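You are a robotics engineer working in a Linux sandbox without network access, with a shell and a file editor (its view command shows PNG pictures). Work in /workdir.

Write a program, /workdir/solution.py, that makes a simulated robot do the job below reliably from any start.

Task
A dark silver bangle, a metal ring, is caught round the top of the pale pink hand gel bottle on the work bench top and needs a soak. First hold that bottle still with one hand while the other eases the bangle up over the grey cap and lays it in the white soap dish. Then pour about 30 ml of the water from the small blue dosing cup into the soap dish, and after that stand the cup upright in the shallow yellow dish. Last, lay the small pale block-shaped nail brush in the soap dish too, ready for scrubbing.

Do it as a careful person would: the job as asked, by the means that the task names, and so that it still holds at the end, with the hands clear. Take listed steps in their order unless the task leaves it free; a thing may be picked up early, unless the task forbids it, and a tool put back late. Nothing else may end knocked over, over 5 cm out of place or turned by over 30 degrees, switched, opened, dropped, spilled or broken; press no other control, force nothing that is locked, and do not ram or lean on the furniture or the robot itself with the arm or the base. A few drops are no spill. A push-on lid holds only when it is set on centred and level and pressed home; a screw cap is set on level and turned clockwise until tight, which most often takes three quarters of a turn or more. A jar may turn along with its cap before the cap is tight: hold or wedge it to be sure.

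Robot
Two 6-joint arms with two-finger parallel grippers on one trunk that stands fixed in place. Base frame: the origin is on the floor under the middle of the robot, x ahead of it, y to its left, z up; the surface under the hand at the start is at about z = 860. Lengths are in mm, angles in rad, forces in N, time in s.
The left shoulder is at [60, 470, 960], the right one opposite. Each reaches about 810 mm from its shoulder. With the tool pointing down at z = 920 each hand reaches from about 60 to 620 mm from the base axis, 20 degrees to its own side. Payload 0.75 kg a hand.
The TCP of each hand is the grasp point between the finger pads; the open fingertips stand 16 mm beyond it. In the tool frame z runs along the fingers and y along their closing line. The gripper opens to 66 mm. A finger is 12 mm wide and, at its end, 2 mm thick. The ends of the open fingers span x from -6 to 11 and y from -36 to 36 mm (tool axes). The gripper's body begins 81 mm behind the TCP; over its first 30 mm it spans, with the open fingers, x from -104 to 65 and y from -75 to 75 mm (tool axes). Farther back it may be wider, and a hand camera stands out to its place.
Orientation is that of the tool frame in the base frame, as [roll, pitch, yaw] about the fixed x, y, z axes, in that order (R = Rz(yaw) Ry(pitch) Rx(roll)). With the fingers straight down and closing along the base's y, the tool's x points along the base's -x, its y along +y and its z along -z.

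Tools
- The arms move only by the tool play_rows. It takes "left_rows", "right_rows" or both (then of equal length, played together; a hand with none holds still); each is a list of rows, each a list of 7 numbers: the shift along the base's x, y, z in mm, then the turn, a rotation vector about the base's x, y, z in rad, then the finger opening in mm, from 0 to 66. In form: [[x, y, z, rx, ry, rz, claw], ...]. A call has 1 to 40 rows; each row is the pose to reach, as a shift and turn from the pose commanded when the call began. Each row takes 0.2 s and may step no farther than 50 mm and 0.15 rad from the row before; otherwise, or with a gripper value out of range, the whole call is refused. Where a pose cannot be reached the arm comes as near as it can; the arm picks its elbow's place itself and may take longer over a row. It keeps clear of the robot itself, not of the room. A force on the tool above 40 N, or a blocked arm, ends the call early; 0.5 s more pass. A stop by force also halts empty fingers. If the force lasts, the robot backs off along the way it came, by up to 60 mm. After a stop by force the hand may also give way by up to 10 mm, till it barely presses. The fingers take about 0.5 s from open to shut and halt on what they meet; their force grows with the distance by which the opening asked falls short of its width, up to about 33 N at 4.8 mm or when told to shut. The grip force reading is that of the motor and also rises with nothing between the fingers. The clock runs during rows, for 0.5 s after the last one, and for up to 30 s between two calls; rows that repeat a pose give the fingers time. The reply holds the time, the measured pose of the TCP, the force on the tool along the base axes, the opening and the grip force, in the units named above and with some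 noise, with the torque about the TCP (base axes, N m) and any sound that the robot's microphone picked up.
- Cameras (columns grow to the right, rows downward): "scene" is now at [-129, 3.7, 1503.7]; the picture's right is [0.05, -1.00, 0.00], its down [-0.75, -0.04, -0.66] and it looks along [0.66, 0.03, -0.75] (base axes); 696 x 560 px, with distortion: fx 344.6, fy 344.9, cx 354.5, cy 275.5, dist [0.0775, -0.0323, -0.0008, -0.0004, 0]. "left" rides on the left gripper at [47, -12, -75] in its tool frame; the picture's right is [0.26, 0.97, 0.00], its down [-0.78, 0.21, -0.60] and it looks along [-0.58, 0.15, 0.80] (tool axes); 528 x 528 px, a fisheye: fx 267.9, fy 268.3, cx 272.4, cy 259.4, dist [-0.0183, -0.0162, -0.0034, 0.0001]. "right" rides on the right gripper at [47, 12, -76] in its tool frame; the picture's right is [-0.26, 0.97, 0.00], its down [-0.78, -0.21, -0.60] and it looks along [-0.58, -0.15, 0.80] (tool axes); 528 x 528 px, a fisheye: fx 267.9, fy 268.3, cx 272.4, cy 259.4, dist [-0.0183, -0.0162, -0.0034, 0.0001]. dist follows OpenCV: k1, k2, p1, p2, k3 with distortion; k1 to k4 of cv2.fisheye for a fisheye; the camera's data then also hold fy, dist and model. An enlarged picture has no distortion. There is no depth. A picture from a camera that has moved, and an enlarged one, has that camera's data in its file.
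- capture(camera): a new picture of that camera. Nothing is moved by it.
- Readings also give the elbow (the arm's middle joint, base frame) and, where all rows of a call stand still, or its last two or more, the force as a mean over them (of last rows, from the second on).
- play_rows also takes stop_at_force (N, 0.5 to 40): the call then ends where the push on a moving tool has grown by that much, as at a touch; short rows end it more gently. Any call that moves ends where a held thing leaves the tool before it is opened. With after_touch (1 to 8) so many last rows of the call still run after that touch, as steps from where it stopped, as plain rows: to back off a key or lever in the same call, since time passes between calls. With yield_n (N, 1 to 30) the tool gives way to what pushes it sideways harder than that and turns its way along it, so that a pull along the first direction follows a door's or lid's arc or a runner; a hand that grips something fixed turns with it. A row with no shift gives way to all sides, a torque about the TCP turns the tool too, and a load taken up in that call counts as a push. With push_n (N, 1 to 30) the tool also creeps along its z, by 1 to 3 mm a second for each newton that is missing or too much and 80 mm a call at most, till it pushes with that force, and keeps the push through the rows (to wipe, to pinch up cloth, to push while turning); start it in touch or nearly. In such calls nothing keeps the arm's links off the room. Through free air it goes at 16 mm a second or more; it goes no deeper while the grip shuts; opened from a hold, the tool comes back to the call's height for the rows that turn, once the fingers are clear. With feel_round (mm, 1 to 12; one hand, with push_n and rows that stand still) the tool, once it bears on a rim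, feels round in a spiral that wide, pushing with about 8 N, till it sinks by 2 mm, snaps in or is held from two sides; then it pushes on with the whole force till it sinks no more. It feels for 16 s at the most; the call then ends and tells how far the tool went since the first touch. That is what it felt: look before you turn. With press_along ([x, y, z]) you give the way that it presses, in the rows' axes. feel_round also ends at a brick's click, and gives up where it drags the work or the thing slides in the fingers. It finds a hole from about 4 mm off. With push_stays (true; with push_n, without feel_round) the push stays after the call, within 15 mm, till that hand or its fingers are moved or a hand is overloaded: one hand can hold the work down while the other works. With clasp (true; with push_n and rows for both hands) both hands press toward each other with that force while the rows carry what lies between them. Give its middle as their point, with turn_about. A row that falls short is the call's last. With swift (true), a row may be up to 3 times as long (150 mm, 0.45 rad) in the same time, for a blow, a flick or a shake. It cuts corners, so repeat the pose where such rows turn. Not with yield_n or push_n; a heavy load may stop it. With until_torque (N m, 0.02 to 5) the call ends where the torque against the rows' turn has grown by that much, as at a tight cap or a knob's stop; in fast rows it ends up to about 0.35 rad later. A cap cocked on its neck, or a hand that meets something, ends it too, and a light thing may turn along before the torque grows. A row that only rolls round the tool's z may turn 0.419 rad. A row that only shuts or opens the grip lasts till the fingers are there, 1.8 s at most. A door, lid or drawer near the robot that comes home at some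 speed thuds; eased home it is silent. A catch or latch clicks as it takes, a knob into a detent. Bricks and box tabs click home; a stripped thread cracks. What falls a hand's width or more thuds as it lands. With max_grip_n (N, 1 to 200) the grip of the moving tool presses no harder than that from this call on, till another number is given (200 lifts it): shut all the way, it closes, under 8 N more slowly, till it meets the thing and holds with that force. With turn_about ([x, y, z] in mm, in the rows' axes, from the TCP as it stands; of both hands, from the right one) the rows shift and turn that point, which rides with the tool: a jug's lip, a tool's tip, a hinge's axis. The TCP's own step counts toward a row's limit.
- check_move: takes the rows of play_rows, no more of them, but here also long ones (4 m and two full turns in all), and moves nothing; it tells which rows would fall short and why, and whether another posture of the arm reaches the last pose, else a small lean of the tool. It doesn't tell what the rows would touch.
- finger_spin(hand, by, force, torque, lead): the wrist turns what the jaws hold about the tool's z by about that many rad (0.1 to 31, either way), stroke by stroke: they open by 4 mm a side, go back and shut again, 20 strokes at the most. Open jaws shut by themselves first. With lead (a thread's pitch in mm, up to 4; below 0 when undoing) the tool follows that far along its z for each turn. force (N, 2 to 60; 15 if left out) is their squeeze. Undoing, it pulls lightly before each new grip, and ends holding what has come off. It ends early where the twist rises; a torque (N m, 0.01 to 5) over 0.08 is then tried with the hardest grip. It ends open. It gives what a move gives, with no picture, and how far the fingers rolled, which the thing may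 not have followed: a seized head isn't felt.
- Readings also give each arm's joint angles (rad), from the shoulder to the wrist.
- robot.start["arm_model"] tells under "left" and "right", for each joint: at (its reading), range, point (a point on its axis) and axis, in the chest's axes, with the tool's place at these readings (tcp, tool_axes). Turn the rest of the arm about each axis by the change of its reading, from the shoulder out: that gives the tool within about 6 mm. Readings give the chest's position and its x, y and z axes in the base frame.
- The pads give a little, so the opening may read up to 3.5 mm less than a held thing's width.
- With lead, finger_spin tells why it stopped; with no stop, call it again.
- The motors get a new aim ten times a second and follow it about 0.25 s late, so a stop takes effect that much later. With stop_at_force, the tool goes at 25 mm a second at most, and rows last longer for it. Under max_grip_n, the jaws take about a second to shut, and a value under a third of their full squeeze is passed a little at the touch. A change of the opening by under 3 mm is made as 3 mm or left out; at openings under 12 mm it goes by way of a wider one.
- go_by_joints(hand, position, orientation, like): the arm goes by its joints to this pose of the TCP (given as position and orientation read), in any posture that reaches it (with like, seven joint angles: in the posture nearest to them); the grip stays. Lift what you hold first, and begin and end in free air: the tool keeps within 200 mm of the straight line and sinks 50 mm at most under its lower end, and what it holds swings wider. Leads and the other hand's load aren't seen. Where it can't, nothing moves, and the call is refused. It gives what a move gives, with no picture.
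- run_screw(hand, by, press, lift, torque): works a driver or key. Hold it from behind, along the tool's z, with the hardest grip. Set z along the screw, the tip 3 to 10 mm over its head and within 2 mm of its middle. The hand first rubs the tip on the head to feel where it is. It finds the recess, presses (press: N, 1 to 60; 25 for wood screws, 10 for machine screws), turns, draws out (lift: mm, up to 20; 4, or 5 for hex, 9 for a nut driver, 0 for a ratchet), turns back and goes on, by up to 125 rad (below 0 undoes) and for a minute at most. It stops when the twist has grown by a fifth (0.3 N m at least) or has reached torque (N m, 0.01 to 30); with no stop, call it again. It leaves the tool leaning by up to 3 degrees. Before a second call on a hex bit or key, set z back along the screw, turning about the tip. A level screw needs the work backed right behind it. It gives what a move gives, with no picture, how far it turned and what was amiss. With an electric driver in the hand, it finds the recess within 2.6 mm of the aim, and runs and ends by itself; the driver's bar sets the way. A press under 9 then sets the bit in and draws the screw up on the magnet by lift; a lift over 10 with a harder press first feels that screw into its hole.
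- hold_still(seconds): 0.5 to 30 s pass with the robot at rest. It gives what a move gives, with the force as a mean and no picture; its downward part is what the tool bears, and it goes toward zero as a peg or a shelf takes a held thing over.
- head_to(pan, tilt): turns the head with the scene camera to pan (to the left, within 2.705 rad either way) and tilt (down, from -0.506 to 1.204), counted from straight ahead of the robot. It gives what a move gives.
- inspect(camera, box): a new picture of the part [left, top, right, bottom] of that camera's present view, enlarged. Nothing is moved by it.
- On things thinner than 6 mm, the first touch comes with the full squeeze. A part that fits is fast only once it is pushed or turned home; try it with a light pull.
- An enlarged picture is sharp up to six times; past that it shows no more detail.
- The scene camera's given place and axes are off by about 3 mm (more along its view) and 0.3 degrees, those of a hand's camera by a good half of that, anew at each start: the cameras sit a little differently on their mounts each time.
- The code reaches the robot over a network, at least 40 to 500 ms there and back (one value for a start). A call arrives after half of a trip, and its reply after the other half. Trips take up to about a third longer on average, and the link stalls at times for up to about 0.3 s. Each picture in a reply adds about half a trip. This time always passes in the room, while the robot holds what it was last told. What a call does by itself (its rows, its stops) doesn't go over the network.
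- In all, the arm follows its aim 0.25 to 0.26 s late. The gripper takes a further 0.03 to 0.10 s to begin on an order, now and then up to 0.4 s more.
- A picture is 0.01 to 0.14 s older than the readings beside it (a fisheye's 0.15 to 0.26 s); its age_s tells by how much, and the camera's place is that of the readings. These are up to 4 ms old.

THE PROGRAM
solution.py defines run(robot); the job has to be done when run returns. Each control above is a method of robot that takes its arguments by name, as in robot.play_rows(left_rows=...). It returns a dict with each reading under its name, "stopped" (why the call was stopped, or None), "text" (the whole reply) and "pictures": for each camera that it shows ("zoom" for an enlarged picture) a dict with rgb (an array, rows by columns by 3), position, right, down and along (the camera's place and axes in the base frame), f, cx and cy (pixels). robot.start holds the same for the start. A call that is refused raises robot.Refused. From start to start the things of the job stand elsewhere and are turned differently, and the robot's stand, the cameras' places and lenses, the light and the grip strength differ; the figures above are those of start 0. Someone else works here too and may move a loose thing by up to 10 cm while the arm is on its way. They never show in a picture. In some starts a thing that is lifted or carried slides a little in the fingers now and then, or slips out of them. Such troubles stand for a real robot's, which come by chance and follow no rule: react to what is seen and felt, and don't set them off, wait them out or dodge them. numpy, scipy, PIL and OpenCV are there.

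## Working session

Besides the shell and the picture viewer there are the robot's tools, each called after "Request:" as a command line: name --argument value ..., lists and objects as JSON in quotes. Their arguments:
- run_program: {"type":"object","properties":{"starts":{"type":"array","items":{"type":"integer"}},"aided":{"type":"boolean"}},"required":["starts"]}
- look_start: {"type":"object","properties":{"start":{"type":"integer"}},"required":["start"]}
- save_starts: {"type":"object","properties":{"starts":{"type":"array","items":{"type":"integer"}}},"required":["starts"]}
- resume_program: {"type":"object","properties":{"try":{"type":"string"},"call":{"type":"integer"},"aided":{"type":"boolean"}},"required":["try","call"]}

Start 0 reads:
time: 0.0
left_position: [311.0, 170.4, 1112.9]
left_orientation: [3.133, -0.005, 3.142]
left_contact_force: [-1.1, 0.7, 0.1]
left_wrist_torque: [-0.01, -0.03, 0.0]
left_width: 66.0
left_grip_force: 0.0
left_joint angles: [0.873, 0.136, 0.0, 1.222, 0.0, 1.794, 0.873]
left_elbow: [123.8, 394.0, 1249.0]
right_position: [275.2, -92.0, 1111.6]
right_orientation: [-3.129, -0.007, -3.14]
right_contact_force: [0.0, -1.3, -0.1]
right_wrist_torque: [0.04, -0.02, 0.03]
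right_width: 66.0
right_grip_force: 0.0
right_joint angles: [1.052, 0.316, 0.0, 0.969, 0.002, 1.871, 1.052]
right_elbow: [133.8, -340.2, 1226.9]
chest position: [0.0, -0.1, 960.1]
chest axes: [[1.0, 0.0004, 0.0], [-0.0004, 1.0, 0.0], [0.0, 0.0, 1.0]]
head pan, tilt: [0.049, 0.852]
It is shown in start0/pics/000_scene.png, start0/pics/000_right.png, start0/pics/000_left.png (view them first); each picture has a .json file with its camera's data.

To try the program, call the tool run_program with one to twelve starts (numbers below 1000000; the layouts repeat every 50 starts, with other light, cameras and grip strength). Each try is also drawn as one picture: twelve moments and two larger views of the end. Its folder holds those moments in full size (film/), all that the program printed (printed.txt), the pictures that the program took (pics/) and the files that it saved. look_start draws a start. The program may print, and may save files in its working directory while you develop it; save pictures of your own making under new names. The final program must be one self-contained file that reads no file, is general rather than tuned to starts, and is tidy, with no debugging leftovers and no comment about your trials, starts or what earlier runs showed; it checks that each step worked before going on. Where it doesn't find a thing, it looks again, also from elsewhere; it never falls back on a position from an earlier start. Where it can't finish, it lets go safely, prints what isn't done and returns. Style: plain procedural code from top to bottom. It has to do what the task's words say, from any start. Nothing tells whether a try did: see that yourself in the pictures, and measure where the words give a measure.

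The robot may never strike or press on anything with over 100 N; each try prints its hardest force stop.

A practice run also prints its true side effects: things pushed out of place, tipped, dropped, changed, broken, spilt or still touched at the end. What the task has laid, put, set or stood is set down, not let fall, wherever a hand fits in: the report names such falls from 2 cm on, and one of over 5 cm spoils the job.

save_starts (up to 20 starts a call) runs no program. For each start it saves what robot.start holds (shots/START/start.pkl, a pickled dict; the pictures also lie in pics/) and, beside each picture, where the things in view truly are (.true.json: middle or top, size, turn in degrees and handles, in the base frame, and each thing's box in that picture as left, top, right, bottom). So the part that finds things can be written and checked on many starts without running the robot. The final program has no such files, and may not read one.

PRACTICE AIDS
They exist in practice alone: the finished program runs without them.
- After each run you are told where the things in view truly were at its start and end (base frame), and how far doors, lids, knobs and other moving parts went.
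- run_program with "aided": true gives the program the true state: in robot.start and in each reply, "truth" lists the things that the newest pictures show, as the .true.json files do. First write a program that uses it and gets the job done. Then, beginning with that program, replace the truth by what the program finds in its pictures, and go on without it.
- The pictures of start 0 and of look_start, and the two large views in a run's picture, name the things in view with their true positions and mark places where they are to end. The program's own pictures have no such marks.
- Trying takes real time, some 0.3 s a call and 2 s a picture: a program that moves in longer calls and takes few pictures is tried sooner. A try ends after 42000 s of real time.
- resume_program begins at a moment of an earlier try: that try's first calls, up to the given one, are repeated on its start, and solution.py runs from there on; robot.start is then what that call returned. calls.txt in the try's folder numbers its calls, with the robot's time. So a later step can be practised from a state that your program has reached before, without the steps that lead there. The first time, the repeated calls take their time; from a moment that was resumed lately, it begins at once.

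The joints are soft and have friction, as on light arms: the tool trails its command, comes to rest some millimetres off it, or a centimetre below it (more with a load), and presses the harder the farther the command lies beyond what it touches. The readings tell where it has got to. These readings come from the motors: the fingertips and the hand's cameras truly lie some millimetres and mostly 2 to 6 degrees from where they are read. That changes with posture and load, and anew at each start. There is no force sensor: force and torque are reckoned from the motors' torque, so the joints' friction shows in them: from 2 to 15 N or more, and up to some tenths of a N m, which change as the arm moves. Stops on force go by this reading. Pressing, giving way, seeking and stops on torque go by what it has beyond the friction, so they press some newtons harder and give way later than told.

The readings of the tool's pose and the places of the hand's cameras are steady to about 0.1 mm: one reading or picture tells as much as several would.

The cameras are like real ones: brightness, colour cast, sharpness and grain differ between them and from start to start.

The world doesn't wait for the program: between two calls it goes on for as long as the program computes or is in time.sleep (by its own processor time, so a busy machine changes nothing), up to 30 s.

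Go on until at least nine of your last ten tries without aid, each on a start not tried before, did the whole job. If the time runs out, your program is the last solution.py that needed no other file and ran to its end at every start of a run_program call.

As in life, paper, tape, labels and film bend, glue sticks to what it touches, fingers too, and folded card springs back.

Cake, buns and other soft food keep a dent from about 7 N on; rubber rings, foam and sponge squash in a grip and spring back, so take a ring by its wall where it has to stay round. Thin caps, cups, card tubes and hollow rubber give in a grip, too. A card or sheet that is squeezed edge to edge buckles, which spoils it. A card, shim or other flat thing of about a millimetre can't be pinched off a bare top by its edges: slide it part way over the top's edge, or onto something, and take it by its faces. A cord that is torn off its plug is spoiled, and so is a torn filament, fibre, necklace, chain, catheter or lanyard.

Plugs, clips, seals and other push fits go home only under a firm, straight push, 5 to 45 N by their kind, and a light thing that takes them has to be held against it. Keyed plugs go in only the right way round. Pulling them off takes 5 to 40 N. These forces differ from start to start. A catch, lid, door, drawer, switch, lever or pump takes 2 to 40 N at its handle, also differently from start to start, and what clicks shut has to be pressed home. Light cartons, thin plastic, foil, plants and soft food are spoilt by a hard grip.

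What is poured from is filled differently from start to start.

```bash
cd /workdir; ls -laR . | head -50; cat start0/pics/*.json; nproc; free -g; python3 -c "import cv2, scipy, numpy; print(cv2.__version__, scipy.__version__, numpy.__version__)"; pip list 2>/dev/null
```

```text
.:
total 16
drwxr-xr-x  4 agent agent 4096 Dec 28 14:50 .
drwxr-xr-x 22 root  root  4096 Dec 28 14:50 ..
drwxr-xr-x  2 agent agent 4096 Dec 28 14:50 pics
drwxr-xr-x  3 agent agent 4096 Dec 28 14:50 start0

./pics:
total 8
drwxr-xr-x 2 agent agent 4096 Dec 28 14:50 .
drwxr-xr-x 4 agent agent 4096 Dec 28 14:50 ..

./start0:
total 12
drwxr-xr-x 3 agent agent 4096 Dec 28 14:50 .
drwxr-xr-x 4 agent agent 4096 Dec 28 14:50 ..
drwxr-xr-x 2 agent agent 4096 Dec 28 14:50 pics

./start0/pics:
total 1284
drwxr-xr-x 2 agent agent   4096 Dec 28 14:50 .
drwxr-xr-x 3 agent agent   4096 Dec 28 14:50 ..
-rw-r--r-- 1 agent agent    273 Jan  1  1970 000_left.json
-rw-r--r-- 1 agent agent 394421 Jan  1  1970 000_left.png
-rw-r--r-- 1 agent agent    273 Jan  1  1970 000_right.json
-rw-r--r-- 1 agent agent 418932 Jan  1  1970 000_right.png
-rw-r--r-- 1 agent agent    274 Jan  1  1970 000_scene.json
-rw-r--r-- 1 agent agent 473282 Jan  1  1970 000_scene.png
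{"position": [265.2, 157.5, 1188.5], "right": [-0.2573, 0.9663, 0.0094], "down": [0.7793, 0.2018, 0.5932], "along": [0.5713, 0.1598, -0.805], "f": 267.9, "cx": 272.4, "cy": 259.4, "fy": 268.3, "dist": [-0.0183, -0.0162, -0.0034, 0.0001], "model": "fisheye", "age_s": 0.236}{"position": [228.5, -78.3, 1187.3], "right": [0.2547, 0.9669, -0.014], "down": [0.7806, -0.197, 0.5933], "along": [0.5708, -0.162, -0.8049], "f": 267.9, "cx": 272.4, "cy": 259.4, "fy": 268.3, "dist": [-0.0183, -0.0162, -0.0034, 0.0001], "model": "fisheye", "age_s": 0.181}{"position": [-129.0, 3.7, 1503.7], "right": [0.0485, -0.9988, 0.0], "down": [-0.7514, -0.0365, -0.6589], "along": [0.6581, 0.032, -0.7523], "f": 344.6, "cx": 354.5, "cy": 275.5, "fy": 344.9, "dist": [0.0775, -0.0323, -0.0008, -0.0004, 0], "model": "radial", "age_s": 0.014}2
               total        used        free      shared  buff/cache   available
Mem:               3           0           3           0           0           3
Swap:              0           0           0
4.12.0 1.16.1 2.3.5
```

View /workdir/start0/pics/000_scene.png

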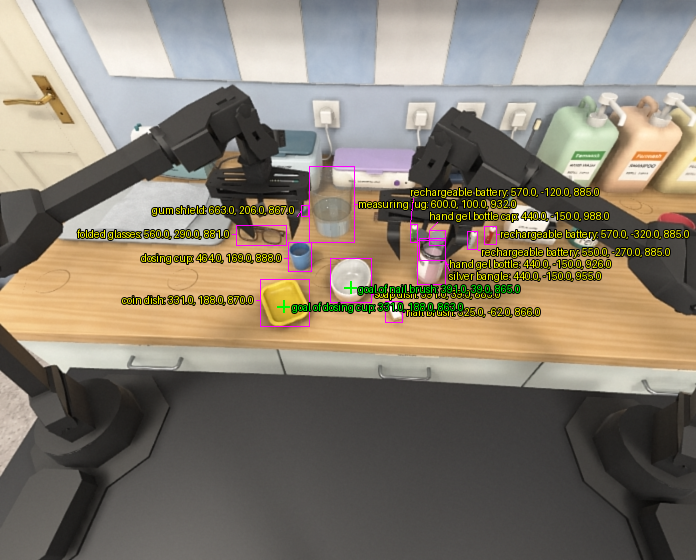

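View /workdir/start0/pics/000_left.png

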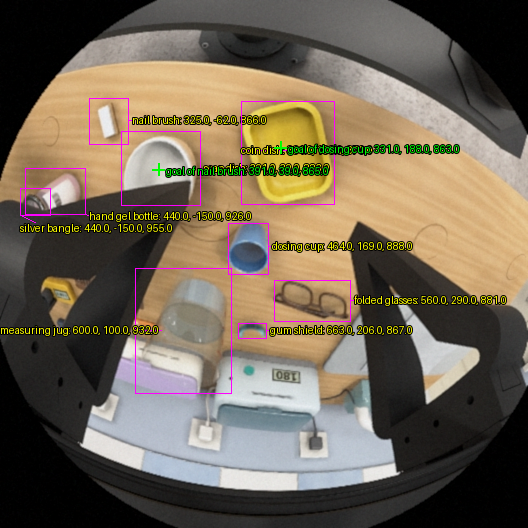

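View /workdir/start0/pics/000_right.png

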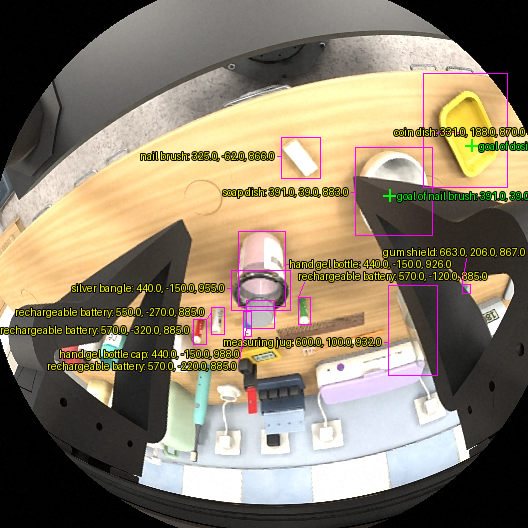

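Request:
save_starts --starts '[0,1,2,3,4,5,6,7,8,9,10,11,12,13,14,15,16,17,18,19]'

```text
shots/0: start.pkl, pics/000_scene.true.json, pics/000_right.true.json, pics/000_left.true.json
shots/1: start.pkl, pics/000_scene.true.json, pics/000_right.true.json, pics/000_left.true.json
shots/2: start.pkl, pics/000_scene.true.json, pics/000_right.true.json, pics/000_left.true.json
shots/3: start.pkl, pics/000_scene.true.json, pics/000_right.true.json, pics/000_left.true.json
shots/4: start.pkl, pics/000_scene.true.json, pics/000_right.true.json, pics/000_left.true.json
shots/5: start.pkl, pics/000_scene.true.json, pics/000_right.true.json, pics/000_left.true.json
shots/6: start.pkl, pics/000_scene.true.json, pics/000_right.true.json, pics/000_left.true.json
shots/7: start.pkl, pics/000_scene.true.json, pics/000_right.true.json, pics/000_left.true.json
shots/8: start.pkl, pics/000_scene.true.json, pics/000_right.true.json, pics/000_left.true.json
shots/9: start.pkl, pics/000_scene.true.json, pics/000_right.true.json, pics/000_left.true.json
shots/10: start.pkl, pics/000_scene.true.json, pics/000_right.true.json, pics/000_left.true.json
shots/11: start.pkl, pics/000_scene.true.json, pics/000_right.true.json, pics/000_left.true.json
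shots/12: start.pkl, pics/000_scene.true.json, pics/000_right.true.json, pics/000_left.true.json
shots/13: start.pkl, pics/000_scene.true.json, pics/000_right.true.json, pics/000_left.true.json
shots/14: start.pkl, pics/000_scene.true.json, pics/000_right.true.json, pics/000_left.true.json
shots/15: start.pkl, pics/000_scene.true.json, pics/000_right.true.json, pics/000_left.true.json
shots/16: start.pkl, pics/000_scene.true.json, pics/000_right.true.json, pics/000_left.true.json
shots/17: start.pkl, pics/000_scene.true.json, pics/000_right.true.json, pics/000_left.true.json
shots/18: start.pkl, pics/000_scene.true.json, pics/000_right.true.json, pics/000_left.true.json
shots/19: start.pkl, pics/000_scene.true.json, pics/000_right.true.json, pics/000_left.true.json
```

```bash
cd /workdir; ls -R shots | head -30; cat shots/0/pics/*scene.true.json
```

```text
shots:
0
1
10
11
12
13
14
15
16
17
18
19
2
3
4
5
6
7
8
9

shots/0:
pics
start.pkl

shots/0/pics:
000_left.json
000_left.png
000_left.true.json
{"time_s": 0.0, "things": [{"name": "hand gel bottle", "centre": [440.0, -150.0, 926.0], "size": [58.0, 58.0, 133.0], "yaw": 90.0, "tilt": 0, "foot_top_z": [860.0, 993.0], "box": [417, 240, 445, 284]}, {"name": "silver bangle", "centre": [440.0, -150.0, 955.0], "size": [73.0, 75.0, 14.0], "yaw": 90.0, "tilt": 0, "foot_top_z": [948.0, 962.0], "box": [419, 238, 445, 260]}, {"name": "soap dish", "top": [391.0, 39.0, 865.0], "size": [70.0, 50.0], "yaw": -10.0}, {"name": "dosing cup", "centre": [464.0, 169.0, 888.0], "size": [52.0, 51.0, 55.0], "yaw": -3.0, "tilt": 0, "foot_top_z": [860.0, 915.0], "box": [288, 242, 311, 271]}, {"name": "soap dish", "centre": [391.0, 39.0, 883.0], "size": [116.0, 90.0, 47.0], "yaw": -10.0, "tilt": 0, "foot_top_z": [860.0, 907.0], "box": [330, 258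, 371, 302]}, {"name": "coin dish", "top": [331.0, 188.0, 863.0], "size": [90.0, 60.0], "yaw": -151.0}, {"name": "nail brush", "centre": [325.0, -62.0, 866.0], "size": [50.0, 24.0, 13.0], "yaw": -158.0, "tilt": 0, "foot_top_z": [860.0, 873.0], "box": [385, 301, 402, 322]}, {"name": "hand gel bottle cap", "centre": [440.0, -150.0, 988.0], "size": [31.0, 31.0, 16.0], "yaw": 90.0, "tilt": 0, "foot_top_z": [980.0, 996.0], "box": [429, 230, 445, 245]}, {"name": "coin dish", "centre": [331.0, 188.0, 870.0], "size": [110.0, 80.0, 20.0], "yaw": -151.0, "tilt": 0, "foot_top_z": [860.0, 880.0], "box": [260, 279, 309, 326]}, {"name": "measuring jug", "centre": [600.0, 100.0, 932.0], "size": [173.0, 120.0, 145.0], "yaw": -170.0, "tilt": 0, "foot_top_z": [860.0, 1005.0], "handles": [[521.0, 86.0, 940.0]], "box": [309, 166, 354, 242]}, {"name": "folded glasses", "centre": [560.0, 290.0, 881.0], "size": [138.0, 50.0, 41.0], "yaw": -98.0, "tilt": 0, "foot_top_z": [860.0, 901.0], "box": [236, 225, 286, 245]}, {"name": "rechargeable battery", "centre": [570.0, -120.0, 885.0], "size": [14.0, 14.0, 50.0], "yaw": 90.0, "tilt": 0, "foot_top_z": [860.0, 910.0], "box": [410, 224, 417, 242]}, {"name": "rechargeable battery", "centre": [570.0, -220.0, 885.0], "size": [14.0, 14.0, 50.0], "yaw": 90.0, "tilt": 0, "foot_top_z": [860.0, 910.0]}, {"name": "rechargeable battery", "centre": [550.0, -270.0, 885.0], "size": [14.0, 14.0, 50.0], "yaw": 90.0, "tilt": 0, "foot_top_z": [860.0, 910.0], "box": [467, 231, 477, 249]}, {"name": "gum shield", "centre": [663.0, 206.0, 867.0], "size": [57.0, 33.0, 18.0], "yaw": 110.0, "tilt": 0, "foot_top_z": [858.0, 877.0], "box": [301, 205, 308, 216]}, {"name": "rechargeable battery", "centre": [570.0, -320.0, 885.0], "size": [14.0, 14.0, 50.0], "yaw": 90.0, "tilt":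 0, "foot_top_z": [860.0, 910.0], "box": [484, 226, 496, 244]}]}
```

Request:
save_starts --starts '[20,21,22,23,24,25,26,27,28,29,30,31,32,33,34,35,36,37,38,39]'

```text
shots/20: start.pkl, pics/000_scene.true.json, pics/000_right.true.json, pics/000_left.true.json
shots/21: start.pkl, pics/000_scene.true.json, pics/000_right.true.json, pics/000_left.true.json
shots/22: start.pkl, pics/000_scene.true.json, pics/000_right.true.json, pics/000_left.true.json
shots/23: start.pkl, pics/000_scene.true.json, pics/000_right.true.json, pics/000_left.true.json
shots/24: start.pkl, pics/000_scene.true.json, pics/000_right.true.json, pics/000_left.true.json
shots/25: start.pkl, pics/000_scene.true.json, pics/000_right.true.json, pics/000_left.true.json
shots/26: start.pkl, pics/000_scene.true.json, pics/000_right.true.json, pics/000_left.true.json
shots/27: start.pkl, pics/000_scene.true.json, pics/000_right.true.json, pics/000_left.true.json
shots/28: start.pkl, pics/000_scene.true.json, pics/000_right.true.json, pics/000_left.true.json
shots/29: start.pkl, pics/000_scene.true.json, pics/000_right.true.json, pics/000_left.true.json
shots/30: start.pkl, pics/000_scene.true.json, pics/000_right.true.json, pics/000_left.true.json
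shots/31: start.pkl, pics/000_scene.true.json, pics/000_right.true.json, pics/000_left.true.json
shots/32: start.pkl, pics/000_scene.true.json, pics/000_right.true.json, pics/000_left.true.json
shots/33: start.pkl, pics/000_scene.true.json, pics/000_right.true.json, pics/000_left.true.json
shots/34: start.pkl, pics/000_scene.true.json, pics/000_right.true.json, pics/000_left.true.json
shots/35: start.pkl, pics/000_scene.true.json, pics/000_right.true.json, pics/000_left.true.json
shots/36: start.pkl, pics/000_scene.true.json, pics/000_right.true.json, pics/000_left.true.json
shots/37: start.pkl, pics/000_scene.true.json, pics/000_right.true.json, pics/000_left.true.json
shots/38: start.pkl, pics/000_scene.true.json, pics/000_right.true.json, pics/000_left.true.json
shots/39: start.pkl, pics/000_scene.true.json, pics/000_right.true.json, pics/000_left.true.json
```

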